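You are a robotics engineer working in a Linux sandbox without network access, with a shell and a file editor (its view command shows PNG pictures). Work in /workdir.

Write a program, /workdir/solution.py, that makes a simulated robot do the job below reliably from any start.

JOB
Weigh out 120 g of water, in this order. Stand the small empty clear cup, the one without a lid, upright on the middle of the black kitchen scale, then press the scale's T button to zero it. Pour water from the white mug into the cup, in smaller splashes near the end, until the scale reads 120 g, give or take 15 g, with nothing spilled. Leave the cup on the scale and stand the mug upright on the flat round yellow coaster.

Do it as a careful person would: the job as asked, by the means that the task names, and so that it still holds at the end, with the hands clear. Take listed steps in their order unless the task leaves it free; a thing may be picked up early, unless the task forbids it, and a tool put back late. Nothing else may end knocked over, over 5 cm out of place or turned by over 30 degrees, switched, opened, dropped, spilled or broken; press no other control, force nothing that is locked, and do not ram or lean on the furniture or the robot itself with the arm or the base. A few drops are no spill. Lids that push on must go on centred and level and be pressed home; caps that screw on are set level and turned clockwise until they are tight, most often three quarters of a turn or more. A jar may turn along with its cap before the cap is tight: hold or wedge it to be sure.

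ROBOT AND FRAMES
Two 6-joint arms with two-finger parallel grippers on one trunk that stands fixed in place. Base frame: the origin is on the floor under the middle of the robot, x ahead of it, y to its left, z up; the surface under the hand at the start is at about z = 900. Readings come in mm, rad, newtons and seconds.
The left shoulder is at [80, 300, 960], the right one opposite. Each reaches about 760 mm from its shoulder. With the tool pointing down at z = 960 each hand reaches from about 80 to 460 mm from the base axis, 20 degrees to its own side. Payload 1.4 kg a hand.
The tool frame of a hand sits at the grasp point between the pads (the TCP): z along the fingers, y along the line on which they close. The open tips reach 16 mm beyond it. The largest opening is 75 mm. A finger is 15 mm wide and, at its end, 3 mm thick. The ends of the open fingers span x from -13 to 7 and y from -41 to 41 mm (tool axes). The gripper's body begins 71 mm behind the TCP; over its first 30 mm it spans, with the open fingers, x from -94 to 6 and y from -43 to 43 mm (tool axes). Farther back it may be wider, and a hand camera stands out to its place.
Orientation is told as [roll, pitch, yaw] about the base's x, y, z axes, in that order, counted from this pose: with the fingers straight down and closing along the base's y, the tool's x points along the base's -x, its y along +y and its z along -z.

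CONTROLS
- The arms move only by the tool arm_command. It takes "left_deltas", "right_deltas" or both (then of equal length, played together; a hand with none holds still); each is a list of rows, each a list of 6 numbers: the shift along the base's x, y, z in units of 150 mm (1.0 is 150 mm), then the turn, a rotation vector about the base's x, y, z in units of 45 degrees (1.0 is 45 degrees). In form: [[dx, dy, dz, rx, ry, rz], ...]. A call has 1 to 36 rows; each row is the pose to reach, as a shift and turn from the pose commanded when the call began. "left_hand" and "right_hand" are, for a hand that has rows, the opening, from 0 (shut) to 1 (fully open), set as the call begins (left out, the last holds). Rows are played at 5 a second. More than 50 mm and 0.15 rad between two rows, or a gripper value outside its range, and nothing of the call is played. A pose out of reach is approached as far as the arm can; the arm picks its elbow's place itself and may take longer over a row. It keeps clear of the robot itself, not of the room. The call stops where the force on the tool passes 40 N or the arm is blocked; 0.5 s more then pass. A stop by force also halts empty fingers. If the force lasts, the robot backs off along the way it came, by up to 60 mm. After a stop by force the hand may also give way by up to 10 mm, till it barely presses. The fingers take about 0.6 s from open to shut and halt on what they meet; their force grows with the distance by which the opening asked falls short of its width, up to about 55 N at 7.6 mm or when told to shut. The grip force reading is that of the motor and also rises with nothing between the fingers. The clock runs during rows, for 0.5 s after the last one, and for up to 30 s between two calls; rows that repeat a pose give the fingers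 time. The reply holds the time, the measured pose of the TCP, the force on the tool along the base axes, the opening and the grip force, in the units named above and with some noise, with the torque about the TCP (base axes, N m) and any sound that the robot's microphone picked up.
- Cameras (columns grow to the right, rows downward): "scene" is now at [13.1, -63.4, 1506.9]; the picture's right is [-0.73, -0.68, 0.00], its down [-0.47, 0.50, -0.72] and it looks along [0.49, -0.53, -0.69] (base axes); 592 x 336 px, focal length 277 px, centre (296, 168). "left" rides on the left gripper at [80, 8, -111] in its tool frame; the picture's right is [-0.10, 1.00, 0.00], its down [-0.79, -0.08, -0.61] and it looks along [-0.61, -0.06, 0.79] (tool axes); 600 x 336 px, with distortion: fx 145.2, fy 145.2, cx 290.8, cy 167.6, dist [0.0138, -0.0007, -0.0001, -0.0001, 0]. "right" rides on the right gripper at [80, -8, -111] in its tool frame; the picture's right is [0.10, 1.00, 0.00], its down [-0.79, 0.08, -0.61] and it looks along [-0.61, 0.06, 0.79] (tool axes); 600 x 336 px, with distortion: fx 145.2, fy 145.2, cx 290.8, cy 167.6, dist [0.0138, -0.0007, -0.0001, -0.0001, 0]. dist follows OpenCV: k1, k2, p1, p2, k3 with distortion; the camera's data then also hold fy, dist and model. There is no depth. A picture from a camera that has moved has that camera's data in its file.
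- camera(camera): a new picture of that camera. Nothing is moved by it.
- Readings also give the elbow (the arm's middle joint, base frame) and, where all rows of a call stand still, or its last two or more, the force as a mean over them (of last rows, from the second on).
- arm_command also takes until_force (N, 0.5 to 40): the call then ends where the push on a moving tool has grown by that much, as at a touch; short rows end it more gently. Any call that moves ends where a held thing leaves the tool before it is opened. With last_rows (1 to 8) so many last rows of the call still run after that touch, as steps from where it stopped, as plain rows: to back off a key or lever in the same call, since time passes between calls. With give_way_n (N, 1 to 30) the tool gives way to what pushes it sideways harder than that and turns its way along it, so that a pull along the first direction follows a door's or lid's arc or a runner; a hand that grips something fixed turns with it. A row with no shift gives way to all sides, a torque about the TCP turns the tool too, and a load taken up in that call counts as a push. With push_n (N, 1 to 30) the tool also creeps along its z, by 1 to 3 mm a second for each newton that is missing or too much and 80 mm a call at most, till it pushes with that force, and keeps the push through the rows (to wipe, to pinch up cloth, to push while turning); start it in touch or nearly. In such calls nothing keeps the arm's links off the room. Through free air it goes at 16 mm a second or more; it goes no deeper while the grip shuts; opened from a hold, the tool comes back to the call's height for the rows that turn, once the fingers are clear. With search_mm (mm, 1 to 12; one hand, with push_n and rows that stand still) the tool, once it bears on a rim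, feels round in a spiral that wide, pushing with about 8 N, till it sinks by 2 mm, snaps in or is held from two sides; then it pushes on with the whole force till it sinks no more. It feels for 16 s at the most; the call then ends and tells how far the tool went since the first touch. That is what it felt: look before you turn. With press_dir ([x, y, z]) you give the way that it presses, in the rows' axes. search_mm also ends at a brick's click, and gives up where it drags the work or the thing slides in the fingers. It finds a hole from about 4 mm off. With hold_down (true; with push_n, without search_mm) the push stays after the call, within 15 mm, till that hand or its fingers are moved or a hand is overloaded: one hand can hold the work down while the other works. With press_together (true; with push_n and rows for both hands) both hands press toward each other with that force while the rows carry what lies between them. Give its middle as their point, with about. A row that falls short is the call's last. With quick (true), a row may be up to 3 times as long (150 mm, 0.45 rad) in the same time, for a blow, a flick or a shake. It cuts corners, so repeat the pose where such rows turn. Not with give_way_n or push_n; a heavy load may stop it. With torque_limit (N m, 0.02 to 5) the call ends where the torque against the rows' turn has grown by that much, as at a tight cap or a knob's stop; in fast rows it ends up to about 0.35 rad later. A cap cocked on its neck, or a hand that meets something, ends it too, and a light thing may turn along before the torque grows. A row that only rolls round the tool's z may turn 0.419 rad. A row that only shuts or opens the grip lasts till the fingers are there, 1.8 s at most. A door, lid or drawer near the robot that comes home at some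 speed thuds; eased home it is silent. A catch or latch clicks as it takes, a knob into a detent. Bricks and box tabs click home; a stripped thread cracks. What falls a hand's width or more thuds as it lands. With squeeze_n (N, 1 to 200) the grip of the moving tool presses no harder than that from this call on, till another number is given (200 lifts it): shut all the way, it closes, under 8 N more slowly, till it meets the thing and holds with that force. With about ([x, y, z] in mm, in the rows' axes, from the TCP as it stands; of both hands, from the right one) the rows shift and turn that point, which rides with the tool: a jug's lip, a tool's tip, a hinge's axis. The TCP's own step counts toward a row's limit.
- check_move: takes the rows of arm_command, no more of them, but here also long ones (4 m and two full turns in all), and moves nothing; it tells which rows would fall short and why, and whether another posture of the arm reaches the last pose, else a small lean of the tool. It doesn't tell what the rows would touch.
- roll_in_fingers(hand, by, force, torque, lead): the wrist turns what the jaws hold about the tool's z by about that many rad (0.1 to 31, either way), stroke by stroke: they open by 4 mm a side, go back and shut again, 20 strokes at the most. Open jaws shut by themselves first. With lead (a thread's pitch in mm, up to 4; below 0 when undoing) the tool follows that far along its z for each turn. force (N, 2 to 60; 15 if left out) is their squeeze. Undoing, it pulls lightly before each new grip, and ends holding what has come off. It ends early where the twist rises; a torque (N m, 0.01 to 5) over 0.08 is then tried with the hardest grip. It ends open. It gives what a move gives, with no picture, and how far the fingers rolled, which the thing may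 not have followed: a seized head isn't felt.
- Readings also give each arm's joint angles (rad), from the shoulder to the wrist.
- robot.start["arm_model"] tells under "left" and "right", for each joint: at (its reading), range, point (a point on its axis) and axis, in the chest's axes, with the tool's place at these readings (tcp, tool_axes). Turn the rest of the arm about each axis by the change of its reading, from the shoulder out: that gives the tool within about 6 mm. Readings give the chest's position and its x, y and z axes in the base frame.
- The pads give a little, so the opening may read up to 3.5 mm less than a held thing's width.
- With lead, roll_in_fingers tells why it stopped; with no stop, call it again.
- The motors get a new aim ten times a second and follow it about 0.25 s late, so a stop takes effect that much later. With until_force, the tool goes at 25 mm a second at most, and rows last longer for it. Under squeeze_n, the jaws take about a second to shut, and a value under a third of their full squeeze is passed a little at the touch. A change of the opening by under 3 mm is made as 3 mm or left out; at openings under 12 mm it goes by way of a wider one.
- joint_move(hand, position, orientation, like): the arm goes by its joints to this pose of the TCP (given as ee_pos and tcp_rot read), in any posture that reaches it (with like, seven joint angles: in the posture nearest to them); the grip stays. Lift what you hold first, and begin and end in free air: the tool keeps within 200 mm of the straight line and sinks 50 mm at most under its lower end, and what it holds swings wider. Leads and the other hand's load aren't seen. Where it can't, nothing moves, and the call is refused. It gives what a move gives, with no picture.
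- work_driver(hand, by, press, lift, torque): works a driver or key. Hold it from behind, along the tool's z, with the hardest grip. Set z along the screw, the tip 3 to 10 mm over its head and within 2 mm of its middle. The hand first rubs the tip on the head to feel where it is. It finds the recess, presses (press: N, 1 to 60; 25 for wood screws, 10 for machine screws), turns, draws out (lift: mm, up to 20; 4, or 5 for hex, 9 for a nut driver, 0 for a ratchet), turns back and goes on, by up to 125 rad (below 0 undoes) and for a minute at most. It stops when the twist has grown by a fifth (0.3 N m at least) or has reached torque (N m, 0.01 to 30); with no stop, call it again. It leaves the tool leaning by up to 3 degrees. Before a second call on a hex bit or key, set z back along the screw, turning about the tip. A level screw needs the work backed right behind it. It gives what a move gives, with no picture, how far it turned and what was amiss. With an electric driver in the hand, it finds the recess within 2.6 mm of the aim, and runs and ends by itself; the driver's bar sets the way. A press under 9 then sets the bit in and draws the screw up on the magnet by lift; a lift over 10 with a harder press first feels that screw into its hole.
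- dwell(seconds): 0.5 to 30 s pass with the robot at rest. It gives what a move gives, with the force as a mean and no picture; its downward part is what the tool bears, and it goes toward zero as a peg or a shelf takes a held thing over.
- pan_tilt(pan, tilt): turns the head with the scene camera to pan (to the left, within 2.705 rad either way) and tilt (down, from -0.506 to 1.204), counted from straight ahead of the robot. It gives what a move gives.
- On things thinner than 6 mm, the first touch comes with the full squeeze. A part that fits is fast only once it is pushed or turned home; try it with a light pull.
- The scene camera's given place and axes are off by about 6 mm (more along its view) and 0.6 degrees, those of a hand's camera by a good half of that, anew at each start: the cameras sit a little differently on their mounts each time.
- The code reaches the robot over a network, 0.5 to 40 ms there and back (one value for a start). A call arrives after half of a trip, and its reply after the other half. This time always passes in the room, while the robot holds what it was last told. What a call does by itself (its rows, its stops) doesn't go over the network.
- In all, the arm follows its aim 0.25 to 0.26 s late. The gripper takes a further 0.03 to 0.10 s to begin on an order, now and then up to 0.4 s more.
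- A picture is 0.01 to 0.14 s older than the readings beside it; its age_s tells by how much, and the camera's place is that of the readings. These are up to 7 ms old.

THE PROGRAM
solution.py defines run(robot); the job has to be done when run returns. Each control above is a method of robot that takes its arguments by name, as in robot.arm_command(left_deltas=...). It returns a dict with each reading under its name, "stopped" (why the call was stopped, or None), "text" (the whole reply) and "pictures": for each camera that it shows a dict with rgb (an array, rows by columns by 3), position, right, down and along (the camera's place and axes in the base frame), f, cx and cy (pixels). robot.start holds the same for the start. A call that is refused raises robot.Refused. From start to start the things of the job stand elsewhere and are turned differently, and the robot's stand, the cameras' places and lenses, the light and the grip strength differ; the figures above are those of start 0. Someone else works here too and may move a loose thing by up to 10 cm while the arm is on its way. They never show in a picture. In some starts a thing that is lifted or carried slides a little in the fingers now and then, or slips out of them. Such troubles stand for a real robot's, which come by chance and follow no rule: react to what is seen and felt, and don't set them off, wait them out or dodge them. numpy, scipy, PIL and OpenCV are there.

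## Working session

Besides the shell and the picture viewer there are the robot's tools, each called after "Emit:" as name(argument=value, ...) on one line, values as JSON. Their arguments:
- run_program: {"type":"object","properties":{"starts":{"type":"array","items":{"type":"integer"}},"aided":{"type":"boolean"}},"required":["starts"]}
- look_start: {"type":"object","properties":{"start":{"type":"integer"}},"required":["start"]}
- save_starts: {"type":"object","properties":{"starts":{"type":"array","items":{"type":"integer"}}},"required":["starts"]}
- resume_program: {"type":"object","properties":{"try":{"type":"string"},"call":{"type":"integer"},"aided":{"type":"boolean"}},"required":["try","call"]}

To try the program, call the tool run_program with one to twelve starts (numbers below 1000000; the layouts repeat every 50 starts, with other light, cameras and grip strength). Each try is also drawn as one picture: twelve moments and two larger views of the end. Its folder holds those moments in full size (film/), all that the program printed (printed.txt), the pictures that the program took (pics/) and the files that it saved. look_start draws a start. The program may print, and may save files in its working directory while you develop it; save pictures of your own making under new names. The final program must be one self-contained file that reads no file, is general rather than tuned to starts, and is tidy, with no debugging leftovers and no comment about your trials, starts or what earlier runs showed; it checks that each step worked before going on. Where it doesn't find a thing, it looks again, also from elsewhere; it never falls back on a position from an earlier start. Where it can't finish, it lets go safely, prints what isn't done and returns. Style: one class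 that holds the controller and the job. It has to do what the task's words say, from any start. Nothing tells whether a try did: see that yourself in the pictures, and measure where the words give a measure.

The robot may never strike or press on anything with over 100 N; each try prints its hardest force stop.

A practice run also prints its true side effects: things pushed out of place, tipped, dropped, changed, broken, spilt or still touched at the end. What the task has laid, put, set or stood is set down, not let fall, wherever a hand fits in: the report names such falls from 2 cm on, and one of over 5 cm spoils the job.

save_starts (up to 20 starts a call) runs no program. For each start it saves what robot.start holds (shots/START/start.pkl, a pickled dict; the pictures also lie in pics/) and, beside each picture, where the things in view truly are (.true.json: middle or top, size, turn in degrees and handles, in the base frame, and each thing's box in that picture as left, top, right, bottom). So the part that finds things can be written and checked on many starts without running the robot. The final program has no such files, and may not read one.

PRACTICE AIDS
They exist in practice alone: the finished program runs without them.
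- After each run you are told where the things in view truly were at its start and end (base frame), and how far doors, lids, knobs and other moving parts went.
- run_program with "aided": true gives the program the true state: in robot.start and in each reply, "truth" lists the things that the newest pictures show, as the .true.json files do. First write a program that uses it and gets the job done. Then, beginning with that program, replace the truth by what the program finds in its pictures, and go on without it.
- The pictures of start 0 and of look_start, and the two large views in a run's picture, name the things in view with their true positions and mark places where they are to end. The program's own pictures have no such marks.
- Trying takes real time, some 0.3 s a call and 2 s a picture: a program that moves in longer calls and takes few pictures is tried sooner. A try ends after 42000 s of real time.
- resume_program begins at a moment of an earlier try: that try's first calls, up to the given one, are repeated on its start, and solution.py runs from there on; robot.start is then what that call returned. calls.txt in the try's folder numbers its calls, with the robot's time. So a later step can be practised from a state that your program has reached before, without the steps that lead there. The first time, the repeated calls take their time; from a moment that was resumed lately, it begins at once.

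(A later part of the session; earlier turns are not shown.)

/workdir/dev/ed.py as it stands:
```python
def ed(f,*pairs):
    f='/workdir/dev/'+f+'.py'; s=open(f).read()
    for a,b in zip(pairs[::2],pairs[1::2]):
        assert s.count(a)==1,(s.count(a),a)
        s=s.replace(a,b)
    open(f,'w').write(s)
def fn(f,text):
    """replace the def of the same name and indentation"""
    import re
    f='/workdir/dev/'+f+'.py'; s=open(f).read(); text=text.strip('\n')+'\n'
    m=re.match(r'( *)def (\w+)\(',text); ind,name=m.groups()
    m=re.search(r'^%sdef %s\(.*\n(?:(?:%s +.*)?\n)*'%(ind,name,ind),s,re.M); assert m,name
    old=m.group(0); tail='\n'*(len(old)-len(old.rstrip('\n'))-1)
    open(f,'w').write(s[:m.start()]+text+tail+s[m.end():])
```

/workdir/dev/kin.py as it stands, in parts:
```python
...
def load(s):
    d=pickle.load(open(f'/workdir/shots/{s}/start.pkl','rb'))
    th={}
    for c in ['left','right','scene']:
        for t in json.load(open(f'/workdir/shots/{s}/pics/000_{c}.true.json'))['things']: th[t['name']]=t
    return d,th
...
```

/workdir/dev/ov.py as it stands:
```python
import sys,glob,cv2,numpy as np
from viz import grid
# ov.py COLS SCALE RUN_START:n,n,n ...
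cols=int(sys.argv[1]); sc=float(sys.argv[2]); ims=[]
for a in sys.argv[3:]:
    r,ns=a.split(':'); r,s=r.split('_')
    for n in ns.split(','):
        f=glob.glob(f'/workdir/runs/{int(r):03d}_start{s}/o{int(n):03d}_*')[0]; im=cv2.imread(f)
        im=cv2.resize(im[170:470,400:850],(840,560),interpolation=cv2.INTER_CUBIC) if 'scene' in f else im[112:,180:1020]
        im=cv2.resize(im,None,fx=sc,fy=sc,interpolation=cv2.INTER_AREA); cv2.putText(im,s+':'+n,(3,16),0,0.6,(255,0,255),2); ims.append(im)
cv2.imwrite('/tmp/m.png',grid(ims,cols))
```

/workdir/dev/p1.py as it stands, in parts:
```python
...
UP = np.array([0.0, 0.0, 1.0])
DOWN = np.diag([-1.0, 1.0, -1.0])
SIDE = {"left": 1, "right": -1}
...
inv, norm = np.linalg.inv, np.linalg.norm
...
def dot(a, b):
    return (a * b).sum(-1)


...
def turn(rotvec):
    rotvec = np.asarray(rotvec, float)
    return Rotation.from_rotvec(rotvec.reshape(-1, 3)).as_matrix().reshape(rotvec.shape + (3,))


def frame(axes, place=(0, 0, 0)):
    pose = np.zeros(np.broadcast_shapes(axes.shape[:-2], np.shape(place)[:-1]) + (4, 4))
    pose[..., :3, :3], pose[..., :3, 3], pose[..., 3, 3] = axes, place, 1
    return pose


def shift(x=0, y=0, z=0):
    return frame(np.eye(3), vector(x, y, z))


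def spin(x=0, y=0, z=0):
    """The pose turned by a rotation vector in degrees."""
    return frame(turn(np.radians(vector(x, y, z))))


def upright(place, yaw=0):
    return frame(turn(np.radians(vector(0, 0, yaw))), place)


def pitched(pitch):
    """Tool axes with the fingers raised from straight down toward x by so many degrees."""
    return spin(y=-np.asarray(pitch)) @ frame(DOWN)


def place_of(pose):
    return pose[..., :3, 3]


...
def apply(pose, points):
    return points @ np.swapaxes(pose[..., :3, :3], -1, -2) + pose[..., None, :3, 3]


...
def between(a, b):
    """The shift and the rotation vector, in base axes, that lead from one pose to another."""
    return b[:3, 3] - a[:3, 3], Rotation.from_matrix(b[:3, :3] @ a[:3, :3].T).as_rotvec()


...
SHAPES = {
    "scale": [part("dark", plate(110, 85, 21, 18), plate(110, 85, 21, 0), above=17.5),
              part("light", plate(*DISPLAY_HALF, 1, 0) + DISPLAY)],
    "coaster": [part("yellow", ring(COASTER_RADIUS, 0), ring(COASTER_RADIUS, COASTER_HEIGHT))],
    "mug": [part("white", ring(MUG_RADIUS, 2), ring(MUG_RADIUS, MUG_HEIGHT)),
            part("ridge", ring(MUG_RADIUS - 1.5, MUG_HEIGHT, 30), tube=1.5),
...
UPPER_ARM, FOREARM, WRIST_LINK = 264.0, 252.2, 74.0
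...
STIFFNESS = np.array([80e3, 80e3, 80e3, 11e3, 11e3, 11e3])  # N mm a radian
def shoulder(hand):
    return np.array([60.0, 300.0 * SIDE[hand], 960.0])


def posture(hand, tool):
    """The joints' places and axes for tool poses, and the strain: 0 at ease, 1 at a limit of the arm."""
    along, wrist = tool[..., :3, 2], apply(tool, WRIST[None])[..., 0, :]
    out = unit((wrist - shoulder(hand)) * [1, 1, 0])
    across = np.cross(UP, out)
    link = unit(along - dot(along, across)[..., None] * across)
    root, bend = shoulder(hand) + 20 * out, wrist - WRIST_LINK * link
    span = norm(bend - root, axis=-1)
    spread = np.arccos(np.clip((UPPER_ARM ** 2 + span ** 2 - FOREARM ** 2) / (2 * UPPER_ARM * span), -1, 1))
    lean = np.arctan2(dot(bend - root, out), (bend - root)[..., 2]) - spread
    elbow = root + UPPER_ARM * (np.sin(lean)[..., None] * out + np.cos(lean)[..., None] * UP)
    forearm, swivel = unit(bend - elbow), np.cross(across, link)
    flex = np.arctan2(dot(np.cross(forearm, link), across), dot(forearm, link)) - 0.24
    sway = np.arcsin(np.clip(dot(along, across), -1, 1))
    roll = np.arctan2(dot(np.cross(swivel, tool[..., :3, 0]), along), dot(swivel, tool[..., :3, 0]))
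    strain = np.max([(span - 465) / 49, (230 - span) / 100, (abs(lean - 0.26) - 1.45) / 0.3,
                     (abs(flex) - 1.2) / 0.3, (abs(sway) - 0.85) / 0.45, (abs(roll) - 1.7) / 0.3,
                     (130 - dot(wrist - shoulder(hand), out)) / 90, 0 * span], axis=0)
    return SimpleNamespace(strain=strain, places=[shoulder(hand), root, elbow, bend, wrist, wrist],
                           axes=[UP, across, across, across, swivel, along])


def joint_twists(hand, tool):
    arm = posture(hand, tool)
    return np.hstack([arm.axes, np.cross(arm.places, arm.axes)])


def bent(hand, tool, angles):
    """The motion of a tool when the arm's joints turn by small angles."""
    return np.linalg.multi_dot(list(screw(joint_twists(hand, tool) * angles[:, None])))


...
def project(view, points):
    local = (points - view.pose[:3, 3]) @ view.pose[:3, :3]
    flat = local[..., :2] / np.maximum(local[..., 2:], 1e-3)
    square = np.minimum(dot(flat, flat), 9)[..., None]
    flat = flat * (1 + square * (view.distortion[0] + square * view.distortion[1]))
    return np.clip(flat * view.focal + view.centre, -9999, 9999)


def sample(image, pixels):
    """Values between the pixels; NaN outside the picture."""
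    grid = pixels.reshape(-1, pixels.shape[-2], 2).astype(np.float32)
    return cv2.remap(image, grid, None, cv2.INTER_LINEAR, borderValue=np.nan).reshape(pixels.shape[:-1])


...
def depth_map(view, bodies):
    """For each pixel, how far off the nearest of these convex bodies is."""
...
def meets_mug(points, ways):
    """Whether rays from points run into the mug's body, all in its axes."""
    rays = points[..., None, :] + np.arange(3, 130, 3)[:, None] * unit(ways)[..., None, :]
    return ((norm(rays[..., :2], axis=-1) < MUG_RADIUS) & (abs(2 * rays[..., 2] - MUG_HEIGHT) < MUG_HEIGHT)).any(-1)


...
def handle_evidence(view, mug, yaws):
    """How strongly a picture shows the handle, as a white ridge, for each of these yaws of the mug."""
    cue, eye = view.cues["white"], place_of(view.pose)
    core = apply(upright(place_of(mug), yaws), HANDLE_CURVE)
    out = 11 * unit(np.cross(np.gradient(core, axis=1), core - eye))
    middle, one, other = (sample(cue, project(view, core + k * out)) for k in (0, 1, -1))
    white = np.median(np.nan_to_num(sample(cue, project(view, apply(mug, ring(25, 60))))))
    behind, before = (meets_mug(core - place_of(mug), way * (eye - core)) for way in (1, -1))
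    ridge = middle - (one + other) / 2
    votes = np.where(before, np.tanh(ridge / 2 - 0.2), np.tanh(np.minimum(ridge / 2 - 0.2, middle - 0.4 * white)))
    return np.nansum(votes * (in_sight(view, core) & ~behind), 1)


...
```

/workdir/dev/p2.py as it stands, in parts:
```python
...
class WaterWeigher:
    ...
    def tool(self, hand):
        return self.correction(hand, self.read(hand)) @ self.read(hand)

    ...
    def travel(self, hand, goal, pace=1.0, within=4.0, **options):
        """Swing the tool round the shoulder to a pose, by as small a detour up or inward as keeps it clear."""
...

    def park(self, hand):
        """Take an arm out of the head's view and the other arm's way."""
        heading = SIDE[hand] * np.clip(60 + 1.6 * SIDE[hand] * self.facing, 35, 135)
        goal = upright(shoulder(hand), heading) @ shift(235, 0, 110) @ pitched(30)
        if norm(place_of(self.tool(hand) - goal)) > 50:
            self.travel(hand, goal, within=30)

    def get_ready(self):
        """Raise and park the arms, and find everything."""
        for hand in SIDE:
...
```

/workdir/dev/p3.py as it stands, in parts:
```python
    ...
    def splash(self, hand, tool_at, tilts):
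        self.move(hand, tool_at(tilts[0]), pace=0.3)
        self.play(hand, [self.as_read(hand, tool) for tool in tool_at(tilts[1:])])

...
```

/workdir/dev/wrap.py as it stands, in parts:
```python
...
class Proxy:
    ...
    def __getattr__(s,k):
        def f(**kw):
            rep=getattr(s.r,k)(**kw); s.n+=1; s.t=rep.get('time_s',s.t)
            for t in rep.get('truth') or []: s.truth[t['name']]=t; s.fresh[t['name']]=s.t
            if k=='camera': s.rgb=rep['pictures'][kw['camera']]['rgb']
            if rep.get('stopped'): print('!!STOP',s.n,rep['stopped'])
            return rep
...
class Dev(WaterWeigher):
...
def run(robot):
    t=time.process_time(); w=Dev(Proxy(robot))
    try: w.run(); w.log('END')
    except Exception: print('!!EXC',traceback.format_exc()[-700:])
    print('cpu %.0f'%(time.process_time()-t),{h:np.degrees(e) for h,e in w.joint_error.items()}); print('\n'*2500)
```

View /tmp/m.png

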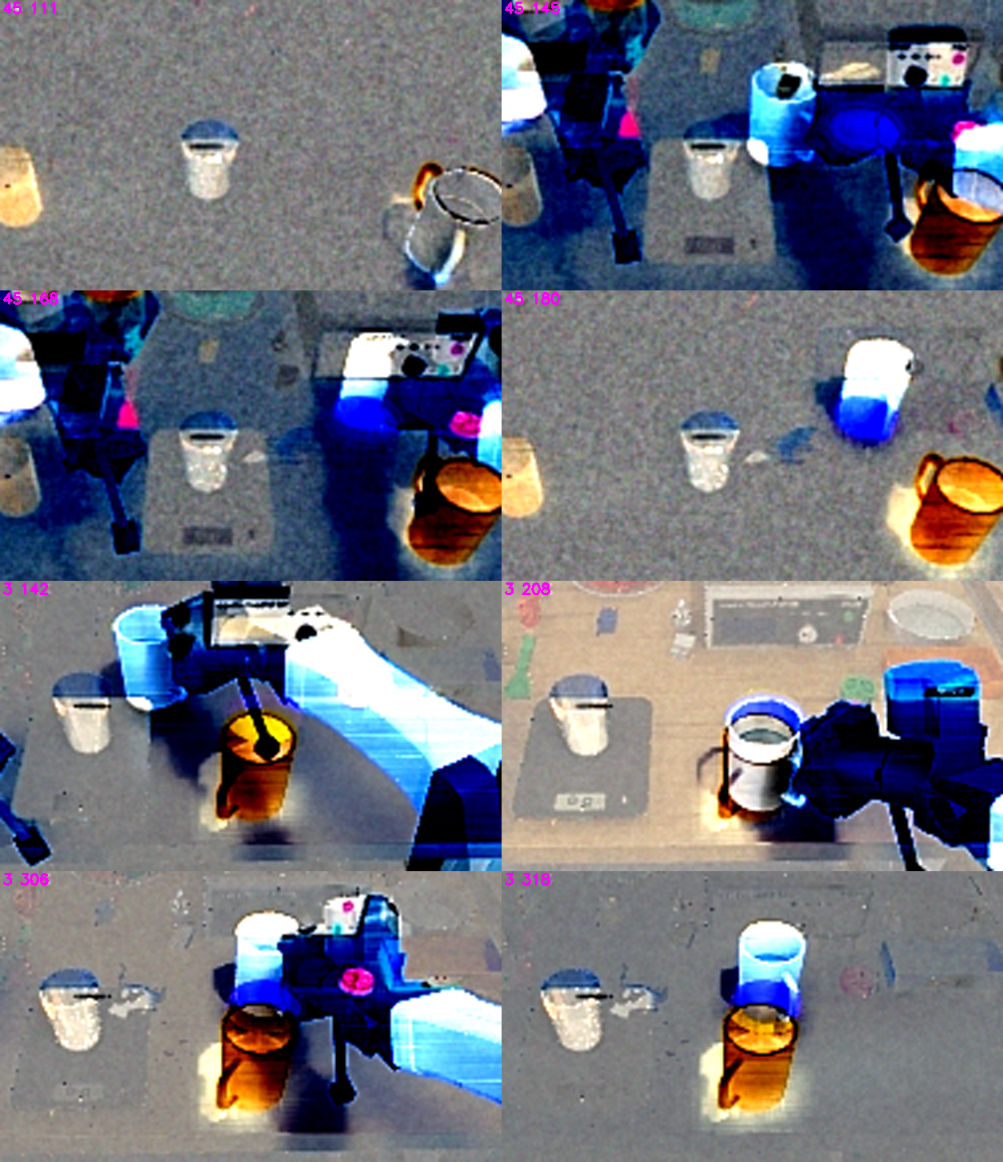

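```bash
cd /workdir && ./py dev/ov.py 3 0.55 14_3:122,123,124,129,130,131; grep -v '^$' runs/014_start40/printed.txt | cut -c1-215 | grep -B2 'tilt [34][0-9]\.'; grep -v '^$' runs/014_start1/printed.txt | cut -c1-200 | sed -n '/tare/,/turn_mug/p'; grep -m3 'sc-' runs/014_start1/printed.txt | cut -c1-200
```

```text
 97 128.8  travel right [ 646.  -43. 1003.] az 33 pitch 65 strain 0.00
103 134.8   look R sc-43/0 co+69/0 mu+77/0 cu+41/0 |S sc+100/0 mu+93/1 cu+92/0 |L sc+93/0 co-28/0 mu+70/1 cu+50/0   E  cup[1 0 0] mug[0 0 2] tilt 0.7/0 yaw+0
109 140.8   look R sc+80/0 mu+79/0 cu-11/0 |S sc+100/0 co+100/0 mu+75/0 cu-21/0 |L sc+92/0 co+54/0 mu+61/1 cu-18/0   E  cup[ 7 -7 -1] mug[-1  0  3] tilt 42.0/42
--
171 221.0  travel right [ 645.  -37. 1001.] az 32 pitch 65 strain 0.00
177 227.0   look R sc-47/0 co+67/0 mu+73/0 cu-35/0 |S sc+100/0 mu+100/0 cu+88/0 |L sc+79/0 co-46/0 mu+86/0 cu+47/0   E  cup[ 2 -1 -1] mug[0 0 2] tilt 0.8/1 yaw+0
183 233.0   look R sc+79/1 mu+82/0 cu-24/3 |S sc+100/0 co+100/0 mu+80/0 cu-32/0 |L sc+85/0 co-50/0 mu+66/0 cu-28/0   E  cup[ 5 -5 -1] mug[-2  1  3] tilt 41.7/42
--
236 302.9  travel right [642. -34. 999.] az 33 pitch 64 strain 0.00
243 309.8   look R sc-44/0 co+63/0 mu+81/0 cu+47/0 |S sc+100/0 mu+97/0 cu+75/0 |L sc+88/0 co-45/0 mu+85/0 cu+67/0   E  cup[ 1  0 -1] mug[0 0 3] tilt 0.2/1 yaw+0
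250 316.8   look R sc+78/1 mu+77/0 cu+58/1 |S sc+100/0 co+100/0 mu+90/0 cu+83/0 |L sc+89/0 co-50/0 mu+67/0 cu+58/0   E  cup[ 1  0 -1] mug[0 0 3] tilt 41.4/41
 62  88.9 tare [] -> None 
 63  88.9 survey ['scale', 'coaster', 'mug', 'cup'] -> None  sc+100/0 co+100/0 mu+91/0 cu+71/0 cup[2 1 0] mug[ 1 -1  0] yaw+2
 65  88.9  travel right [ 364. -141. 1076.] az -41 pitch 52 strain 1.13
 69  94.8   look S sc+100/0 cu+83/0 |R f48[-1.5  2.9  0.1] sc+93/1 co+67/1 mu+88/1 cu+65/0   E  cup[2 1 0] mug[1 0 0] yaw+1
 73  97.7   look S sc+100/0 co?0/0 cu+77/0 |R f51[-1.5  2.8  0.7] sc+83/0 co+66/1 mu+70/0   E  cup[2 1 0] mug[0 0 0] yaw+0
 79 107.0 pick ['mug', 'right', 30, 5.2, 40] -> True gap 6.7 cup[2 1 0] mug[ 6 -8  0] tilt 0.0/0 yaw-11
 83 107.0   look R sc+100/0 co+93/0 mu+70/0 |S sc+100/0 co?0/0 cu+77/0 |L   E  cup[3 1 0] mug[ 0  1 -2] tilt 1.4/0 yaw-2
 85 119.5 let_go mug ([410.0, -141.0, 956.0], 2, [900.0, 1013.0]) [-5.1, 0.4, -3.2]
 88 124.2 turn_mug ['right'] -> None 
129 173.8   look R sc-31/10 co+96/0 mu+68/0 cu+54/1 |S sc-50/0 mu+89/1 cu-15/0 |L sc-30/0 co-39/0 mu+65/0 cu-20/0   E  cup[ 1 -2  0] mug[1 5 2] tilt 4.7/7 yaw+0
135 180.3   look R sc+54/0 mu+88/0 cu+50/1 |S sc-46/0 mu?50/1 cu-12/0 |L sc-21/0 co+65/0 mu+58/3 cu-9/0   E  cup[-1 -1  0] mug[-2  7  1] tilt 42.1/42
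154 204.7   look R sc-41/3 co+80/0 mu+80/0 cu+71/0 |S sc-47/0 co+100/0 mu+81/1 cu-15/0 |L sc-37/0 co+75/0 mu+64/2 cu-15/1   E  cup[ 0 -1  0] mug[0 5 1] tilt 2.0/4 yaw-1
```

View /tmp/m.png

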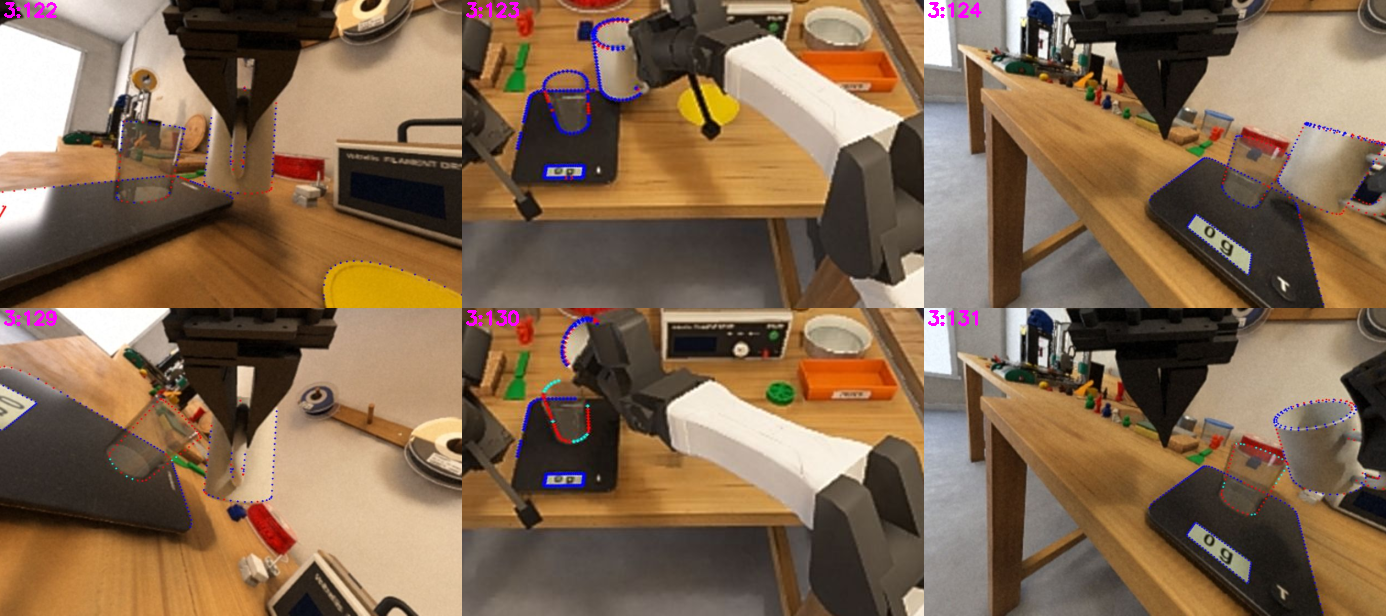

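```bash
cd /workdir && ./py - <<'E'
from ed import *
ed('p1','''    return SimpleNamespace(strain=strain, places=''','''    angles = np.stack([np.arctan2(out[..., 1], out[..., 0]), lean,
                       np.arccos(np.clip(dot(forearm, elbow - root) / UPPER_ARM, -1, 1)), flex, -sway, roll], -1)
    return SimpleNamespace(strain=strain, angles=angles, places=''',
'''    behind, before = (meets_mug(core - place_of(mug), way * (eye - core)) for way in (1, -1))
    ridge = middle - (one + other) / 2
    votes = np.where(before, np.tanh(ridge / 2 - 0.2), np.tanh(np.minimum(ridge / 2 - 0.2, middle - 0.4 * white)))
''','''    behind = meets_mug(core - place_of(mug), eye - core)
    body = depth_map(view, [apply(mug, SHAPES["mug"][0].points)])
    before = sample(body, project(view, core)) < 9000
    votes = np.tanh(np.where(before, np.clip(middle - np.maximum(one, other), 0, 2) / 2 - 0.1,
                             np.minimum((2 * middle - one - other) / 4 - 0.2, middle - 0.4 * white)))
''')
fn('p2','''
    def park(self, hand):
        """Take an arm out of the head's view and the other arm's way; stretched, if its elbow would hide the bench."""
        toward = np.clip(SIDE[hand] * self.facing, -20, 50)
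        goal = (upright(shoulder(hand), SIDE[hand] * (60 + 1.2 * toward))
                @ shift(235 + 6 * max(toward - 15, 0), 0, 110) @ pitched(30))
        if norm(place_of(self.tool(hand) - goal)) > 50:
            self.travel(hand, goal, within=30)
''')
ed('wrap','''            rep=getattr(s.r,k)(**kw); s.n+=1;''','''            rep=getattr(s.r,k)(**kw)
            if k=='arm_command': MOVES.append((s.n+1,kw,{a:b for a,b in rep.items() if a not in('pictures','text')},{n:(h,s.w.things[n]) for n,h in s.w.holder.items()}))
            s.n+=1;''',
'LAST={}','LAST={}; MOVES=[]',
"w=Dev(Proxy(robot))","w=Dev(Proxy(robot)); w.robot.w=w; MOVES.append({a:b for a,b in robot.start.items() if a not in('pictures','text')})",
"    print('cpu","    pickle.dump(MOVES,open('moves.pkl','wb'))\n    print('cpu")
E
cat > dev/dry.py <<'E'
_ps=Dev.plan_splash
Dev.plan_splash=lambda s,g:_ps(s,g)-22
def _dry(s,hand,tool_at,tilts,*a):
    s.dry=True
    for t in (tilts[:3],tilts[2:10],tilts[9:-2],tilts[-3:]): WaterWeigher.splash(s,hand,tool_at,t)
Dev.splash=_dry
_rw=Dev.read_weight
Dev.read_weight=lambda s,*a:_rw(s,*a)+120*hasattr(s,'dry')
E
./build dry; ./py - <<'E'
from dv import *
t=upright([600,-50,1000],30)@pitched(60)@spin(z=20)
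a=posture('right',t).angles
for j in range(6):
    d=np.zeros(6); d[j]=.02; print((posture('right',bent('right',t,d)@t).angles-a)*100)
E
```

```text
1369 solution.py
[ 2. -0.  0. -0.  0.  0.]
[ 0.  2.  0. -0.  0.  0.]
[ 0. -0.  2. -0.  0.  0.]
[ 0. -0.  0.  2.  0.  0.]
[-0.  0. -0.  0.  2. -0.]
[ 0. -0. -0.  0.  0.  2.]
```

Emit:
run_program(starts=[0,5,1,3,40], aided=true)

```text
start 0: the program ran to its end; ended at 217 s after 156 calls; force stops 0; side effects: coaster was pushed out of place; picture: runs/015_start0/film.png
truly, at the start (base frame, mm): rinsing cup middle [610.0, -288.0, 943.0], turned -47.0 degrees; kitchen scale pan top [486.0, -359.0, 918.0], turned -135.0 degrees; kitchen scale tare button middle [374.0, -325.0, 919.0], slid to -0.0 (shut 0.0, open 2.0); plastic mug middle [228.0, -580.0, 955.0], turned 116.0 degrees; round coaster middle [420.0, -556.0, 902.0], turned 34.0 degrees; kitchen scale middle [474.0, -346.0, 909.0], turned -135.0 degrees; dryer heat dial middle [404.0, -729.0, 944.0], turned to -45.0 degrees (shut -45.0, open 45.0); dryer start button middle [368.0, -781.0, 968.0], slid to -0.0 (shut 0.0, open 2.0); dryer power switch middle [372.0, -772.0, 928.0], slid to 0.0 (shut 0.0, open 9.0); cracked print middle [546.0, -599.0, 914.0], turned -155.0 degrees; sorting tray middle [217.0, -825.0, 917.0], turned -135.0 degrees; toy sailboat middle [602.0, -652.0, 923.0], turned -125.0 degrees; filament dryer middle [533.0, -816.0, 952.0], turned -135.0 degrees
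truly, at the end (base frame, mm): rinsing cup middle [494.0, -339.0, 961.0], turned -50.0 degrees; kitchen scale pan top [486.0, -359.0, 918.0], turned -135.0 degrees; kitchen scale tare button middle [374.0, -325.0, 919.0], slid to -0.0 (shut 0.0, open 2.0); plastic mug middle [466.0, -613.0, 959.0], turned 145.0 degrees; round coaster middle [468.0, -609.0, 902.0], turned 32.0 degrees; sorting tray middle [217.0, -825.0, 917.0], turned -135.0 degrees; gear bearing middle [290.0, -714.0, 907.0], turned -135.0 degrees
truly, parts that move: kitchen scale tare button slides from 0 (shut) to 2 (open) mm: -0 at the start, -0 to 2 on the way, -0 at the end; dryer heat dial turns from -45 (shut) to 45 (open) degrees: -45 at the start, -45 to -45 on the way, -45 at the end; dryer start button slides from 0 (shut) to 2 (open) mm: -0 at the start, -0 to -0 on the way, -0 at the end; dryer power switch slides from 0 (shut) to 9 (open) mm: 0 at the start, 0 to 0 on the way, 0 at the end; dryer lid turns from 0 (shut) to 100 (open) degrees: -0 at the start, -0 to -0 on the way, -0 at the end; green gear turns from 0 (shut) to 360 (open) degrees: -0 at the start, -0 to -0 on the way, -0 at the end; green gear turns from 0 (shut) to 360 (open) degrees: -0 at the start, -0 to -0 on the way, -0 at the end; green gear turns from 0 (shut) to 360 (open) degrees: -0 at the start, -0 to -0 on the way, -0 at the end

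start 5: the program ran to its end; ended at 268 s after 200 calls; force stops 0; side effects: none; picture: runs/015_start5/film.png
truly, at the start (base frame, mm): rinsing cup middle [596.0, 258.0, 943.0], turned 20.0 degrees; kitchen scale pan top [598.0, 90.0, 918.0], turned -90.0 degrees; kitchen scale tare button middle [494.0, 35.0, 919.0], slid to -0.0 (shut 0.0, open 2.0); plastic mug middle [621.0, -213.0, 955.0], turned 2.0 degrees; round coaster middle [614.0, -81.0, 902.0], turned -69.0 degrees; kitchen scale middle [580.0, 90.0, 909.0], turned -90.0 degrees; gear bearing middle [710.0, -300.0, 907.0], turned -90.0 degrees; sorting tray middle [737.0, -430.0, 917.0], turned -90.0 degrees; sponge middle [750.0, 390.0, 916.0]; chick figurine middle [722.0, 480.0, 920.0], turned -60.0 degrees; sanding block middle [770.0, 280.0, 915.0], turned -2.0 degrees; plastic scraper middle [775.0, 212.0, 906.0], turned -90.0 degrees; fox figurine middle [717.0, 529.0, 925.0], turned -100.0 degrees; dryer power switch middle [809.0, -283.0, 928.0], slid to 0.0 (shut 0.0, open 9.0); dryer heat dial middle [801.0, -230.0, 944.0], turned to -45.0 degrees (shut -45.0, open 45.0); dryer start button middle [812.0, -292.0, 968.0], slid to -0.0 (shut 0.0, open 2.0)
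truly, at the end (base frame, mm): rinsing cup middle [590.0, 100.0, 961.0], turned 6.0 degrees; kitchen scale pan top [598.0, 90.0, 918.0], turned -90.0 degrees; kitchen scale tare button middle [494.0, 35.0, 919.0], slid to -0.0 (shut 0.0, open 2.0); plastic mug middle [598.0, -86.0, 959.0], turned -158.0 degrees; round coaster middle [614.0, -81.0, 902.0], turned -69.0 degrees
truly, parts that move: kitchen scale tare button slides from 0 (shut) to 2 (open) mm: -0 at the start, -0 to 2 on the way, -0 at the end; dryer power switch slides from 0 (shut) to 9 (open) mm: 0 at the start, 0 to 0 on the way, 0 at the end; dryer heat dial turns from -45 (shut) to 45 (open) degrees: -45 at the start, -45 to -45 on the way, -45 at the end; dryer start button slides from 0 (shut) to 2 (open) mm: -0 at the start, -0 to -0 on the way, -0 at the end; dryer lid turns from 0 (shut) to 100 (open) degrees: -0 at the start, -0 to -0 on the way, -0 at the end; green gear turns from 0 (shut) to 360 (open) degrees: -0 at the start, -0 to -0 on the way, -0 at the end; green gear turns from 0 (shut) to 360 (open) degrees: -0 at the start, -0 to -0 on the way, -0 at the end; green sun gear turns from 0 (shut) to 360 (open) degrees: 0 at the start, 0 to 0 on the way, 0 at the end

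start 1: the program ran to its end; ended at 224 s after 165 calls; force stops 0; side effects: none; picture: runs/015_start1/film.png
truly, at the start (base frame, mm): rinsing cup middle [589.0, 331.0, 943.0], turned -111.0 degrees; kitchen scale pan top [548.0, 90.0, 918.0], turned -90.0 degrees; kitchen scale tare button middle [444.0, 35.0, 919.0], slid to -0.0 (shut 0.0, open 2.0); plastic mug middle [446.0, -132.0, 955.0], turned 41.0 degrees; round coaster middle [638.0, -146.0, 902.0], turned -133.0 degrees; kitchen scale middle [530.0, 90.0, 909.0], turned -90.0 degrees; gear bearing middle [660.0, -300.0, 907.0], turned -90.0 degrees; sorting tray middle [687.0, -430.0, 917.0], turned -90.0 degrees; sponge middle [700.0, 390.0, 916.0]; chick figurine middle [672.0, 480.0, 920.0], turned -60.0 degrees; sanding block middle [720.0, 280.0, 915.0], turned -2.0 degrees; fox figurine middle [667.0, 529.0, 925.0], turned -100.0 degrees; plastic scraper middle [725.0, 212.0, 906.0], turned -90.0 degrees
truly, at the end (base frame, mm): rinsing cup middle [535.0, 102.0, 961.0], turned -142.0 degrees; kitchen scale pan top [548.0, 90.0, 918.0], turned -90.0 degrees; kitchen scale tare button middle [444.0, 35.0, 919.0], slid to -0.0 (shut 0.0, open 2.0); plastic mug middle [621.0, -151.0, 959.0], turned -163.0 degrees; round coaster middle [638.0, -146.0, 902.0], turned -133.0 degrees
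truly, parts that move: kitchen scale tare button slides from 0 (shut) to 2 (open) mm: -0 at the start, -0 to 2 on the way, -0 at the end; dryer heat dial turns from -45 (shut) to 45 (open) degrees: -45 at the start, -45 to -45 on the way, -45 at the end; green gear turns from 0 (shut) to 360 (open) degrees: -0 at the start, -0 to -0 on the way, -0 at the end; green gear turns from 0 (shut) to 360 (open) degrees: -0 at the start, -0 to -0 on the way, -0 at the end; green gear turns from 0 (shut) to 360 (open) degrees: -0 at the start, -0 to -0 on the way, -0 at the end; green gear turns from 0 (shut) to 360 (open) degrees: -0 at the start, -0 to -0 on the way, -0 at the end; green sun gear turns from 0 (shut) to 360 (open) degrees: 0 at the start, 0 to 0 on the way, 0 at the end; green gear turns from 0 (shut) to 360 (open) degrees: -0 at the start, -0 to -0 on the way, -0 at the end

start 3: the program ran to its end; ended at 431 s after 341 calls; force stops 0; side effects: none; picture: runs/015_start3/film.png
truly, at the start (base frame, mm): rinsing cup middle [545.0, 312.0, 943.0], turned 146.0 degrees; kitchen scale pan top [598.0, 140.0, 918.0], turned -90.0 degrees; kitchen scale tare button middle [494.0, 85.0, 919.0], slid to -0.0 (shut 0.0, open 2.0); plastic mug middle [497.0, -68.0, 955.0], turned 143.0 degrees; round coaster middle [662.0, -107.0, 902.0], turned -28.0 degrees; gear bearing middle [710.0, -250.0, 907.0], turned -90.0 degrees; sorting tray middle [737.0, -380.0, 917.0], turned -90.0 degrees; dryer power switch middle [809.0, -233.0, 928.0], slid to 0.0 (shut 0.0, open 9.0); dryer heat dial middle [801.0, -180.0, 944.0], turned to -45.0 degrees (shut -45.0, open 45.0); fox figurine middle [717.0, 579.0, 925.0], turned -100.0 degrees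; chick figurine middle [722.0, 530.0, 920.0], turned -60.0 degrees; penguin figurine middle [719.0, 639.0, 927.0], turned -70.0 degrees
truly, at the end (base frame, mm): rinsing cup middle [589.0, 149.0, 961.0], turned 129.0 degrees; kitchen scale pan top [598.0, 140.0, 918.0], turned -90.0 degrees; kitchen scale tare button middle [494.0, 85.0, 919.0], slid to -0.0 (shut 0.0, open 2.0); plastic mug middle [481.0, -70.0, 955.0], turned 178.0 degrees; round coaster middle [662.0, -107.0, 902.0], turned -28.0 degrees
truly, parts that move: kitchen scale tare button slides from 0 (shut) to 2 (open) mm: -0 at the start, -0 to 2 on the way, -0 at the end; dryer power switch slides from 0 (shut) to 9 (open) mm: 0 at the start, 0 to 0 on the way, 0 at the end; dryer heat dial turns from -45 (shut) to 45 (open) degrees: -45 at the start, -45 to -45 on the way, -45 at the end; green gear turns from 0 (shut) to 360 (open) degrees: -0 at the start, -0 to -0 on the way, -0 at the end; green gear turns from 0 (shut) to 360 (open) degrees: -0 at the start, -0 to -0 on the way, -0 at the end; green gear turns from 0 (shut) to 360 (open) degrees: -0 at the start, -0 to -0 on the way, -0 at the end; green sun gear turns from 0 (shut) to 360 (open) degrees: 0 at the start, 0 to 0 on the way, 0 at the end; green gear turns from 0 (shut) to 360 (open) degrees: -0 at the start, -0 to -0 on the way, -0 at the end

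start 40: the program ran to its end; ended at 205 s after 153 calls; force stops 0; side effects: none; picture: runs/015_start40/film.png
truly, at the start (base frame, mm): rinsing cup middle [595.0, 242.0, 943.0], turned 96.0 degrees; kitchen scale pan top [648.0, 90.0, 918.0], turned -90.0 degrees; kitchen scale tare button middle [544.0, 35.0, 919.0], slid to -0.0 (shut 0.0, open 2.0); plastic mug middle [584.0, -87.0, 955.0], turned -113.0 degrees; round coaster middle [777.0, -185.0, 902.0], turned -101.0 degrees; kitchen scale middle [630.0, 90.0, 909.0], turned -90.0 degrees; gear bearing middle [760.0, -300.0, 907.0], turned -90.0 degrees; sorting tray middle [787.0, -430.0, 917.0], turned -90.0 degrees; sponge middle [800.0, 390.0, 916.0]; chick figurine middle [772.0, 480.0, 920.0], turned -60.0 degrees; sanding block middle [820.0, 280.0, 915.0], turned -2.0 degrees; fox figurine middle [767.0, 529.0, 925.0], turned -100.0 degrees; plastic scraper middle [825.0, 212.0, 906.0], turned -90.0 degrees
truly, at the end (base frame, mm): rinsing cup middle [646.0, 95.0, 961.0], turned 82.0 degrees; kitchen scale pan top [648.0, 90.0, 918.0], turned -90.0 degrees; kitchen scale tare button middle [544.0, 35.0, 919.0], slid to -0.0 (shut 0.0, open 2.0); plastic mug middle [763.0, -187.0, 959.0], turned -172.0 degrees; round coaster middle [778.0, -185.0, 902.0], turned -100.0 degrees
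truly, parts that move: kitchen scale tare button slides from 0 (shut) to 2 (open) mm: -0 at the start, -0 to 2 on the way, -0 at the end; dryer heat dial turns from -45 (shut) to 45 (open) degrees: -45 at the start, -45 to -45 on the way, -45 at the end; dryer start button slides from 0 (shut) to 2 (open) mm: -0 at the start, -0 to -0 on the way, -0 at the end; dryer power switch slides from 0 (shut) to 9 (open) mm: 0 at the start, 0 to 0 on the way, 0 at the end; dryer lid turns from 0 (shut) to 100 (open) degrees: -0 at the start, -0 to -0 on the way, -0 at the end; green gear turns from 0 (shut) to 360 (open) degrees: -0 at the start, -0 to -0 on the way, -0 at the end; green gear turns from 0 (shut) to 360 (open) degrees: -0 at the start, -0 to -0 on the way, -0 at the end; green sun gear turns from 0 (shut) to 360 (open) degrees: 0 at the start, 0 to 0 on the way, 0 at the end
```

```bash
cd /workdir; cat > dev/mv.py <<'E'
from dv import *
def rd(r,h): return frame(Rotation.from_euler("xyz", r[h+"_tcp_rot"]).as_matrix()@DOWN, r[h+"_ee_pos"])
def moves(run,h):
    M=pickle.load(open(glob.glob(f'/workdir/runs/{run}/moves.pkl')[0],'rb')); cmd=rd(M[0],h); prev=cmd; out=[]
    for n,kw,rep,held in M[1:]:
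        if h+'_deltas' not in kw: continue
        rows=np.array(kw[h+'_deltas']); P=frame(turn(rows[:,3:]*np.pi/4)@cmd[:3,:3],cmd[:3,3]+rows[:,:3]*150)
        P=np.concatenate([cmd[None],P]); cmd=P[-1]; r=rd(rep,h)
        out.append(SimpleNamespace(n=n,P=P,q=posture(h,P).angles,r=r,a=posture(h,r).angles,a0=posture(h,prev).angles,held={k:v[1] for k,v in held.items() if v[0]==h},rep=rep)); prev=r
        if rep['stopped']: cmd=r
    return out
E
./py - <<'E'
from mv import *
for m in moves('015_start3','right'):
    if 84<m.n<150: print('%3d %2d'%(m.n,len(m.q)-1),'M' if m.held else ' ','dcmd',*['%5d'%x for x in 1000*(m.q[-1]-m.q[0])],' dq',*['%5d'%x for x in 1000*(m.a-m.a0)],' err',*['%4d'%x for x in 1000*(m.q[-1]-m.a)])
E
grep -v '^$' runs/015_start3/printed.txt | cut -c1-100 | awk '$1>84 && $1<150' | grep -v 'shown\|read_w' | cut -c1-60
```

```text
 85  3   dcmd    -5     0    11   -12    -7    -9  dq    -5     0    10   -11    -7   -14  err   -9    6 -116   97   -9   -6
 86  7   dcmd     0     0     0     0     0     0  dq    -3    -1     5   -19    -6     1  err   -6    8 -121  117   -3   -7
 91 29 M dcmd  -245     0    15  -233  -868 -1012  dq  -248    -7    29  -215  -849 -1018  err   -3   15 -135   98  -21   -2
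 92  5 M dcmd     0     0     0     0     0     0  dq     0    -1    -8    -1   -16     0  err   -2   16 -127  100   -5   -1
 93  6   dcmd   -10    29  -203   187   -10    -6  dq    -6     0  -158   154    -7    -3  err   -6   45 -172  133   -8   -4
 94  4   dcmd   -28   -46   -89   137   -22   -19  dq   -31   -52   -63   130   -27   -22  err   -3   51 -199  140   -2   -2
 95 24   dcmd -1343  -717   683   249   285   264  dq -1344  -707   618   284   280   256  err   -2   41 -134  106    2    5
 98 21   dcmd  1410   -85   362  -792  -155   -86  dq  1414   -68   338  -772  -145   -74  err   -6   24 -110   86   -7   -6
 99  3   dcmd    14     2    13   -15    17     1  dq     9     0    15   -20    11     0  err   -1   27 -112   91   -1   -4
102  8   dcmd    14   131   239  -385    -1    -9  dq    15   169   210  -398     2    -5  err   -1   -9  -83  104   -5   -7
103  3   dcmd     3     2     4     2     1    -2  dq     0     7     3    -3    -1    -4  err    1  -14  -82  110   -2   -4
106  3   dcmd     0    -6     1    10    -8    -2  dq     0    -2     6     0   -11    -8  err    0  -18  -87  122    0    0
107  3   dcmd    -1    -3    -4     8     1     4  dq     0     0     1     3     0     1  err    0  -22  -93  127    2    3
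108  3   dcmd     0    -3    -5     6     1     3  dq     0    -1     0    10     0     0  err    0  -24  -99  123    3    6
109  3   dcmd     0    -2    -5    -2     1     3  dq     0    -2    -4     6     4     3  err   -1  -24 -101  114    0    6
110  3   dcmd    -1    -1    -1    -6    -2     0  dq    -2    -1    -2    -1    -3     1  err    0  -24  -99  109    2    5
111  8   dcmd    25   188   -58  -131    22    12  dq    22   184   -65  -130    17    12  err    3  -20  -92  108    6    5
112  3   dcmd     4    16    -4    -9     4     0  dq     5    18    -7   -11     6     0  err    1  -22  -89  110    5    3
113  7   dcmd     0     0     0     0     0     0  dq     0     0    -3     5     0     0  err    1  -22  -85  105    4    2
121  7 M dcmd     1   -28  -116   144     1     2  dq     0    -9   -90   177     2     0  err    3  -41 -112   72    3    5
122  5 M dcmd     0   -25   -16   -36    -2     0  dq     2   -23    -9     1     7     1  err    0  -43 -119   34   -5    3
123  4 M dcmd    -2    -5    -2   -29    -7     0  dq    -3    -7    -1   -11    -6     2  err    0  -41 -120   16   -7    1
124  3 M dcmd     0    -1     0   -18    -3    -2  dq     1    -3     2   -28     1     0  err    0  -39 -122   26  -12   -1
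129 22 M dcmd    56   842 -1018    88   -74   -16  dq    54   809  -993    82   -73   -13  err    1   -6 -147   32  -12   -4
130  3 M dcmd     3    -8    -2    29    -1   -16  dq     3    -1     0    21     0   -15  err    1  -13 -149   40  -13   -5
135 19 M dcmd   181   -86   124  -137   350  -627  dq   178   -58   100  -102   325  -617  err    3  -41 -125    4   11  -15
136  6 M dcmd    28   -24    31   -81   120    17  dq    29   -20    25   -77   117     5  err    2  -45 -118    0   14   -2
137  3 M dcmd    -1   -13    17    -2     2    25  dq     0   -15    19    -5     3    27  err    1  -42 -120    4   13   -3
142 19 M dcmd  -185    56  -101   188  -336   659  dq  -179    13   -68   160  -318   649  err   -3    0 -152   32   -5    6
146 21 M dcmd   -39  -843  1087  -245    86    24  dq   -37  -796  1039  -221    84    32  err   -5  -47 -103    8   -3   -1
147  6 M dcmd   -68    55    59  -140  -179   -34  dq   -67    48    53  -154  -166   -30  err   -6  -40  -98   22  -15   -4
148  3 M dcmd     1    11    -1    12    -5   -22  dq    -2    13     0     4   -11   -24  err   -3  -43  -99   30   -9   -2
 86 113.1 pick ['mug', 'right', 30, 5.2, 40] -> True gap 6.0
 90 113.1   look R sc+70/0 mu+69/0 cu-31/0 |S sc+100/0 mu+95
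 91 119.7 let_go mug ([488.0, -94.0, 956.0], 1, [900.0, 1013
 94 124.5 turn_mug ['right'] -> None 
 94 124.5  travel right [ 174. -505. 1070.] az -60 pitch 29 
 96 129.8 survey ['scale', 'coaster', 'mug', 'cup'] -> None 
 97 129.8  travel right [ 374. -161. 1068.] az 29 pitch 59 s
101 135.9   look S sc+100/0 co+100/0 mu+85/0 cu+75/0 |R f59[
105 139.3   look S sc+100/0 co+100/0 mu+85/0 cu+77/0 |R f60[
113 150.7 pick ['mug', 'right', 50, 10.5, 200] -> True gap 1
114 150.7  travel left [ 434.  311. 1041.] az 39 pitch 33 st
117 155.7   look L sc+97/1 cu+66/0   E  cup[ 1  0 -1] mug[-1
128 163.0   look R sc+60/0 co+61/0 mu+69/0 cu+52/0 |S sc+100
128 163.0  travel right [ 619.    4. 1001.] az 38 pitch 64 s
134 169.4   look R sc-47/0 co+100/0 mu+68/0 cu+58/1 |S sc+10
141 176.8   look R sc+74/1 mu+91/0 cu-22/0 |S sc+100/0 mu+95
145 182.8  travel right [ 442. -122.  981.] az 31 pitch 66 s
```

```bash
cd /workdir && ./py - <<'E'
from mv import *
for run,h,lo,hi in (('015_start3','right',0,99),('015_start3','right',121,148),('015_start40','right',0,62)):
  for m in moves(run,h):
    a,b=between(m.r,m.P[-1])
    if lo<=m.n<hi and len(m.q)>4: print('%3d %2d'%(m.n,len(m.q)-1),'M' if m.held else ' ',place_of(m.r).round(),'dq',*['%5d'%x for x in 1000*(m.a-m.a0)[1:4]],' err',*['%4d'%x for x in 1000*(m.q[-1]-m.a)],a,(b*1000).round(),m.rep[h+'_ft_force'])
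  print()
E
```

```text
  4 10   [ 363. -305. 1022.] dq  -168  -316   482  err   -2   39 -166  128    0   -2 [ 1.1 -0.8 27.6] [ 0.  2. -0.] [-1.5, 1.0, -2.6]
  5 15   [ 194. -489. 1044.] dq  -726   627  -408  err   -1   38 -127   81   -1    3 [ 2.  -2.7 25.6] [-4. -6. -4.] [1.0, -0.5, 0.8]
 71 22   [ 446.  -98. 1053.] dq   763  -694   -20  err    1   44 -164  119   -2   -3 [ 1.3  2.2 24.6] [-1.  2.  5.] [-2.1, -1.3, -2.0]
 72  5   [ 448.  -95. 1078.] dq    41  -159   111  err    0   72 -213  147   -2   -1 [ 1.1  1.1 24. ] [-4.  7.  2.] [-2.9, -3.2, -2.5]
 75  5   [ 481. -100. 1050.] dq    24    98  -199  err   -6   44 -149  111  -12   -2 [ 2.1  0.1 19.1] [ 3. 13.  2.] [-0.5, 2.2, 1.6]
 84  7   [ 486. -106. 1014.] dq    -8   129  -128  err   -9    6 -116   98   -8  -11 [ 1.6 -3.1 27.6] [ 5. -3.  3.] [4.1, 4.0, 1.9]
 86  7   [ 490. -107. 1012.] dq    -1     5   -19  err   -6    8 -121  117   -3   -7 [-0.9 -3.8 27. ] [-5.  7.  1.] [3.1, 3.2, 1.0]
 91 29 M [ 528. -113. 1015.] dq    -7    29  -215  err   -3   15 -135   98  -21   -2 [ 3.9  2.9 32.2] [ 20. -17.  13.] [-3.5, -1.0, -2.8]
 92  5 M [ 529. -110. 1020.] dq    -1    -8    -1  err   -2   16 -127  100   -5   -1 [ 3.2  0.4 27.7] [ 6. -9.  2.] [-1.9, -0.5, -1.8]
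 93  6   [ 526. -114. 1060.] dq     0  -158   154  err   -6   45 -172  133   -8   -4 [ 2.  -1.6 25.6] [1. 6. 3.] [-4.1, -0.7, -2.0]
 94  4   [ 507. -132. 1091.] dq   -52   -63   130  err   -3   51 -199  140   -2   -2 [ 0.2 -1.2 30.9] [ 3. -8.  0.] [1.1, 0.7, -0.2]
 95 24   [ 180. -513. 1079.] dq  -707   618   284  err   -2   41 -134  106    2    5 [-2.2  2.3 23.7] [12.  6. -9.] [1.6, -0.9, 1.5]
 98 21   [ 374. -161. 1081.] dq   -68   338  -772  err   -6   24 -110   86   -7   -6 [ 2.2 -0.6 23.9] [-2. -1.  3.] [-0.6, -0.6, 0.6]

121  7 M [ 437. -120.  988.] dq    -9   -90   177  err    3  -41 -112   72    3    5 [ 8.7  4.7 52. ] [ 35. -74.  -3.] [0.2, 0.5, -5.0]
122  5 M [ 438. -119. 1001.] dq   -23    -9     1  err    0  -43 -119   34   -5    3 [12.6  6.7 63.9] [  56. -115.    3.] [4.1, -0.2, -3.9]
123  4 M [ 440. -119. 1007.] dq    -7    -1   -11  err    0  -41 -120   16   -7    1 [14.1  7.8 67.5] [  61. -132.    7.] [2.1, 0.7, -4.6]
129 22 M [ 624.   11. 1023.] dq   809  -993    82  err    1   -6 -147   32  -12   -4 [ 9.2  7.5 66. ] [  54. -110.   14.] [-8.9, -3.8, -5.8]
135 19 M [ 600.   42. 1042.] dq   -58   100  -102  err    3  -41 -125    4   11  -15 [ 4.5  3.5 84.4] [  82. -138.   -4.] [6.2, 3.6, -2.7]
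136  6 M [ 598.   41. 1062.] dq   -20    25   -77  err    2  -45 -118    0   14   -2 [ 1.9  0.5 83.7] [  97. -130.  -12.] [6.2, 4.4, -1.9]
142 19 M [ 610.    6. 1038.] dq    13   -68   160  err   -3    0 -152   32   -5    6 [11.8  4.7 64.4] [  63. -102.   -1.] [-6.1, -2.2, -4.6]
146 21 M [ 435. -121. 1014.] dq  -796  1039  -221  err   -5  -47 -103    8   -3   -1 [12.2  3.8 64.9] [  62. -128.   -2.] [3.4, 2.3, -2.8]
147  6 M [ 445. -118. 1004.] dq    48    53  -154  err   -6  -40  -98   22  -15   -4 [12.3  4.3 56.8] [  44. -109.   10.] [0.3, 1.5, -1.0]

  5 10   [ 364. -314. 1022.] dq  -159  -330   488  err   -2   39 -166  128    0   -4 [ 1.1 -1.  27.6] [1. 1. 2.] [-1.0, 1.0, -1.4]
  6 13   [ 249. -437. 1043.] dq  -732   644  -427  err    0   36 -134   94    5    9 [ 0.7 -1.2 27.4] [ -2.  -3. -11.] [0.3, 0.7, 2.2]
```

```bash
cd /workdir && cat > dev/fr.py <<'E'
from mv import *
from scipy.optimize import least_squares
def torque(h,t,p,F): return joint_twists(h,t)@np.r_[np.cross(p,F),F]/1000
def data(run,h):
    out=[]
    for m in moves(run,h)[1:]:
        load=np.zeros(6)
        if 'mug' in m.held:
            P=m.r@m.held['mug']
            if P[2,3]<930: continue
            load=torque(h,m.r,apply(P,np.array([[-4,0,38.]]))[0],UP)
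        elif m.r[2,3]<985 or m.rep[h+'_finger_gap']<8 and m.rep[h+'_finger_gap']>3: continue
        k=max(1,min(6,len(m.q)//2)); d=m.q[-1]-m.q[max(0,len(m.q)-2-k)]; dq=m.a-m.a0
        s=np.sign(d)*((abs(d)>.03)|(len(m.q)<10))*(abs(dq)>.004)*(np.sign(d)==np.sign(dq))
        pl=posture(h,m.r).places; G=torque(h,m.r,apply(m.r,np.array([[-30,0,-110.]]))[0],UP)
        out.append((m,load,s,G))
    return out
if __name__=='__main__':
  for run in sys.argv[1:]:
    for h in SIDE:
        D=data(run,h); P=np.array([d[0].P[-1] for d in D]); A=np.array([d[0].a for d in D]); L,S,G=(np.array([d[i] for d in D]) for i in (1,2,3))
        def res(x):
            e=1000*(posture(h,shift(*-x[:3])@P).angles-A)
            return np.r_[((e-S*x[3:9]-L*x[9]*1e6/STIFFNESS-x[10:16]*G-x[16]*S*abs(L)*x[9]*1e6/STIFFNESS)*abs(S)).ravel(),x[10:16]*.1,x[9]*.01,x[16]*.01]
        r=least_squares(res,np.zeros(17),loss='soft_l1',f_scale=3); e=r.fun[:-8].reshape(-1,6)
        print(run,h[0],r.x[:3],'f',r.x[3:9],'W %.1f lf %.2f'%(r.x[9],r.x[16]),'g',r.x[11:14],'rms',np.sqrt((e**2).sum(0)/abs(S).sum(0)))
E
./py dev/fr.py 015_start{0,1,3,5,40}
```

```text
015_start0 l [ 0.8 -0.5 17.1] f [4.6 7.8 6.7 7.7 3.1 3.5] W -0.0 lf 0.00 g [  3.9 -17.4   7.7] rms [ 0.4  4.4 10.7  0.5  0.6  1.5]
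015_start0 r [ 3.3 -5.9  5. ] f [ 7.2 22.2 18.7 35.  10.9  9.7] W 5.0 lf -0.27 g [-40.3 -73.2  57.3] rms [ 7.  18.9 35.  34.1 10.5  5.5]
015_start1 l [ 0.2  0.3 15.4] f [6.1 9.7 7.4 8.2 0.5 4.3] W -0.0 lf 0.00 g [-0.2 -6.   9.1] rms [1.6 4.5 7.4 3.6 2.5 1.1]
015_start1 r [ 0.2  0.2 15.9] f [3.  8.9 8.9 7.9 4.7 4.2] W 3.5 lf 0.02 g [  2.5 -13.2  44.5] rms [2.9 6.3 6.2 5.2 4.  3.5]
015_start3 l [ 1.2  0.4 29.6] f [4.7 9.2 9.5 7.2 4.7 3.9] W -0.0 lf 0.00 g [  6.3 -22.7  55.8] rms [5.9 4.9 5.6 4.3 4.2 3.4]
015_start3 r [ 0.8 -0.4 25.5] f [3.6 7.7 8.1 7.5 4.6 4.2] W 3.4 lf 0.07 g [-5.2  2.5 -1.6] rms [  2.8  98.8 116.8  52.3   5.1   4.4]
015_start5 l [ 2.4  1.3 29.2] f [ 8.3  8.5  7.2  8.8  7.9 -4.3] W 0.0 lf 0.00 g [ 12.6 -22.4  -4.3] rms [1.3 6.1 5.5 3.2 2.  0. ]
015_start5 r [ 0.7  0.5 28.8] f [ 4.2 10.   5.6  5.2  6.9  5.5] W 3.6 lf 0.07 g [ -2.6 -15.   23.9] rms [2.2 5.4 4.7 6.  4.2 2.5]
015_start40 l [ 0.9  0.3 27.8] f [4.8 8.2 7.6 8.7 4.7 6. ] W 0.0 lf 0.00 g [ 2.1  8.9 -9.2] rms [2.3 3.9 4.1 4.8 2.5 1.5]
015_start40 r [ 0.8  0.4 28.2] f [ 4.1 12.5  6.3  2.7  7.3  5.5] W 3.3 lf 0.10 g [  3.3 -14.4  67.6] rms [ 1.2  5.   6.6 22.3  3.6  2.6]
```

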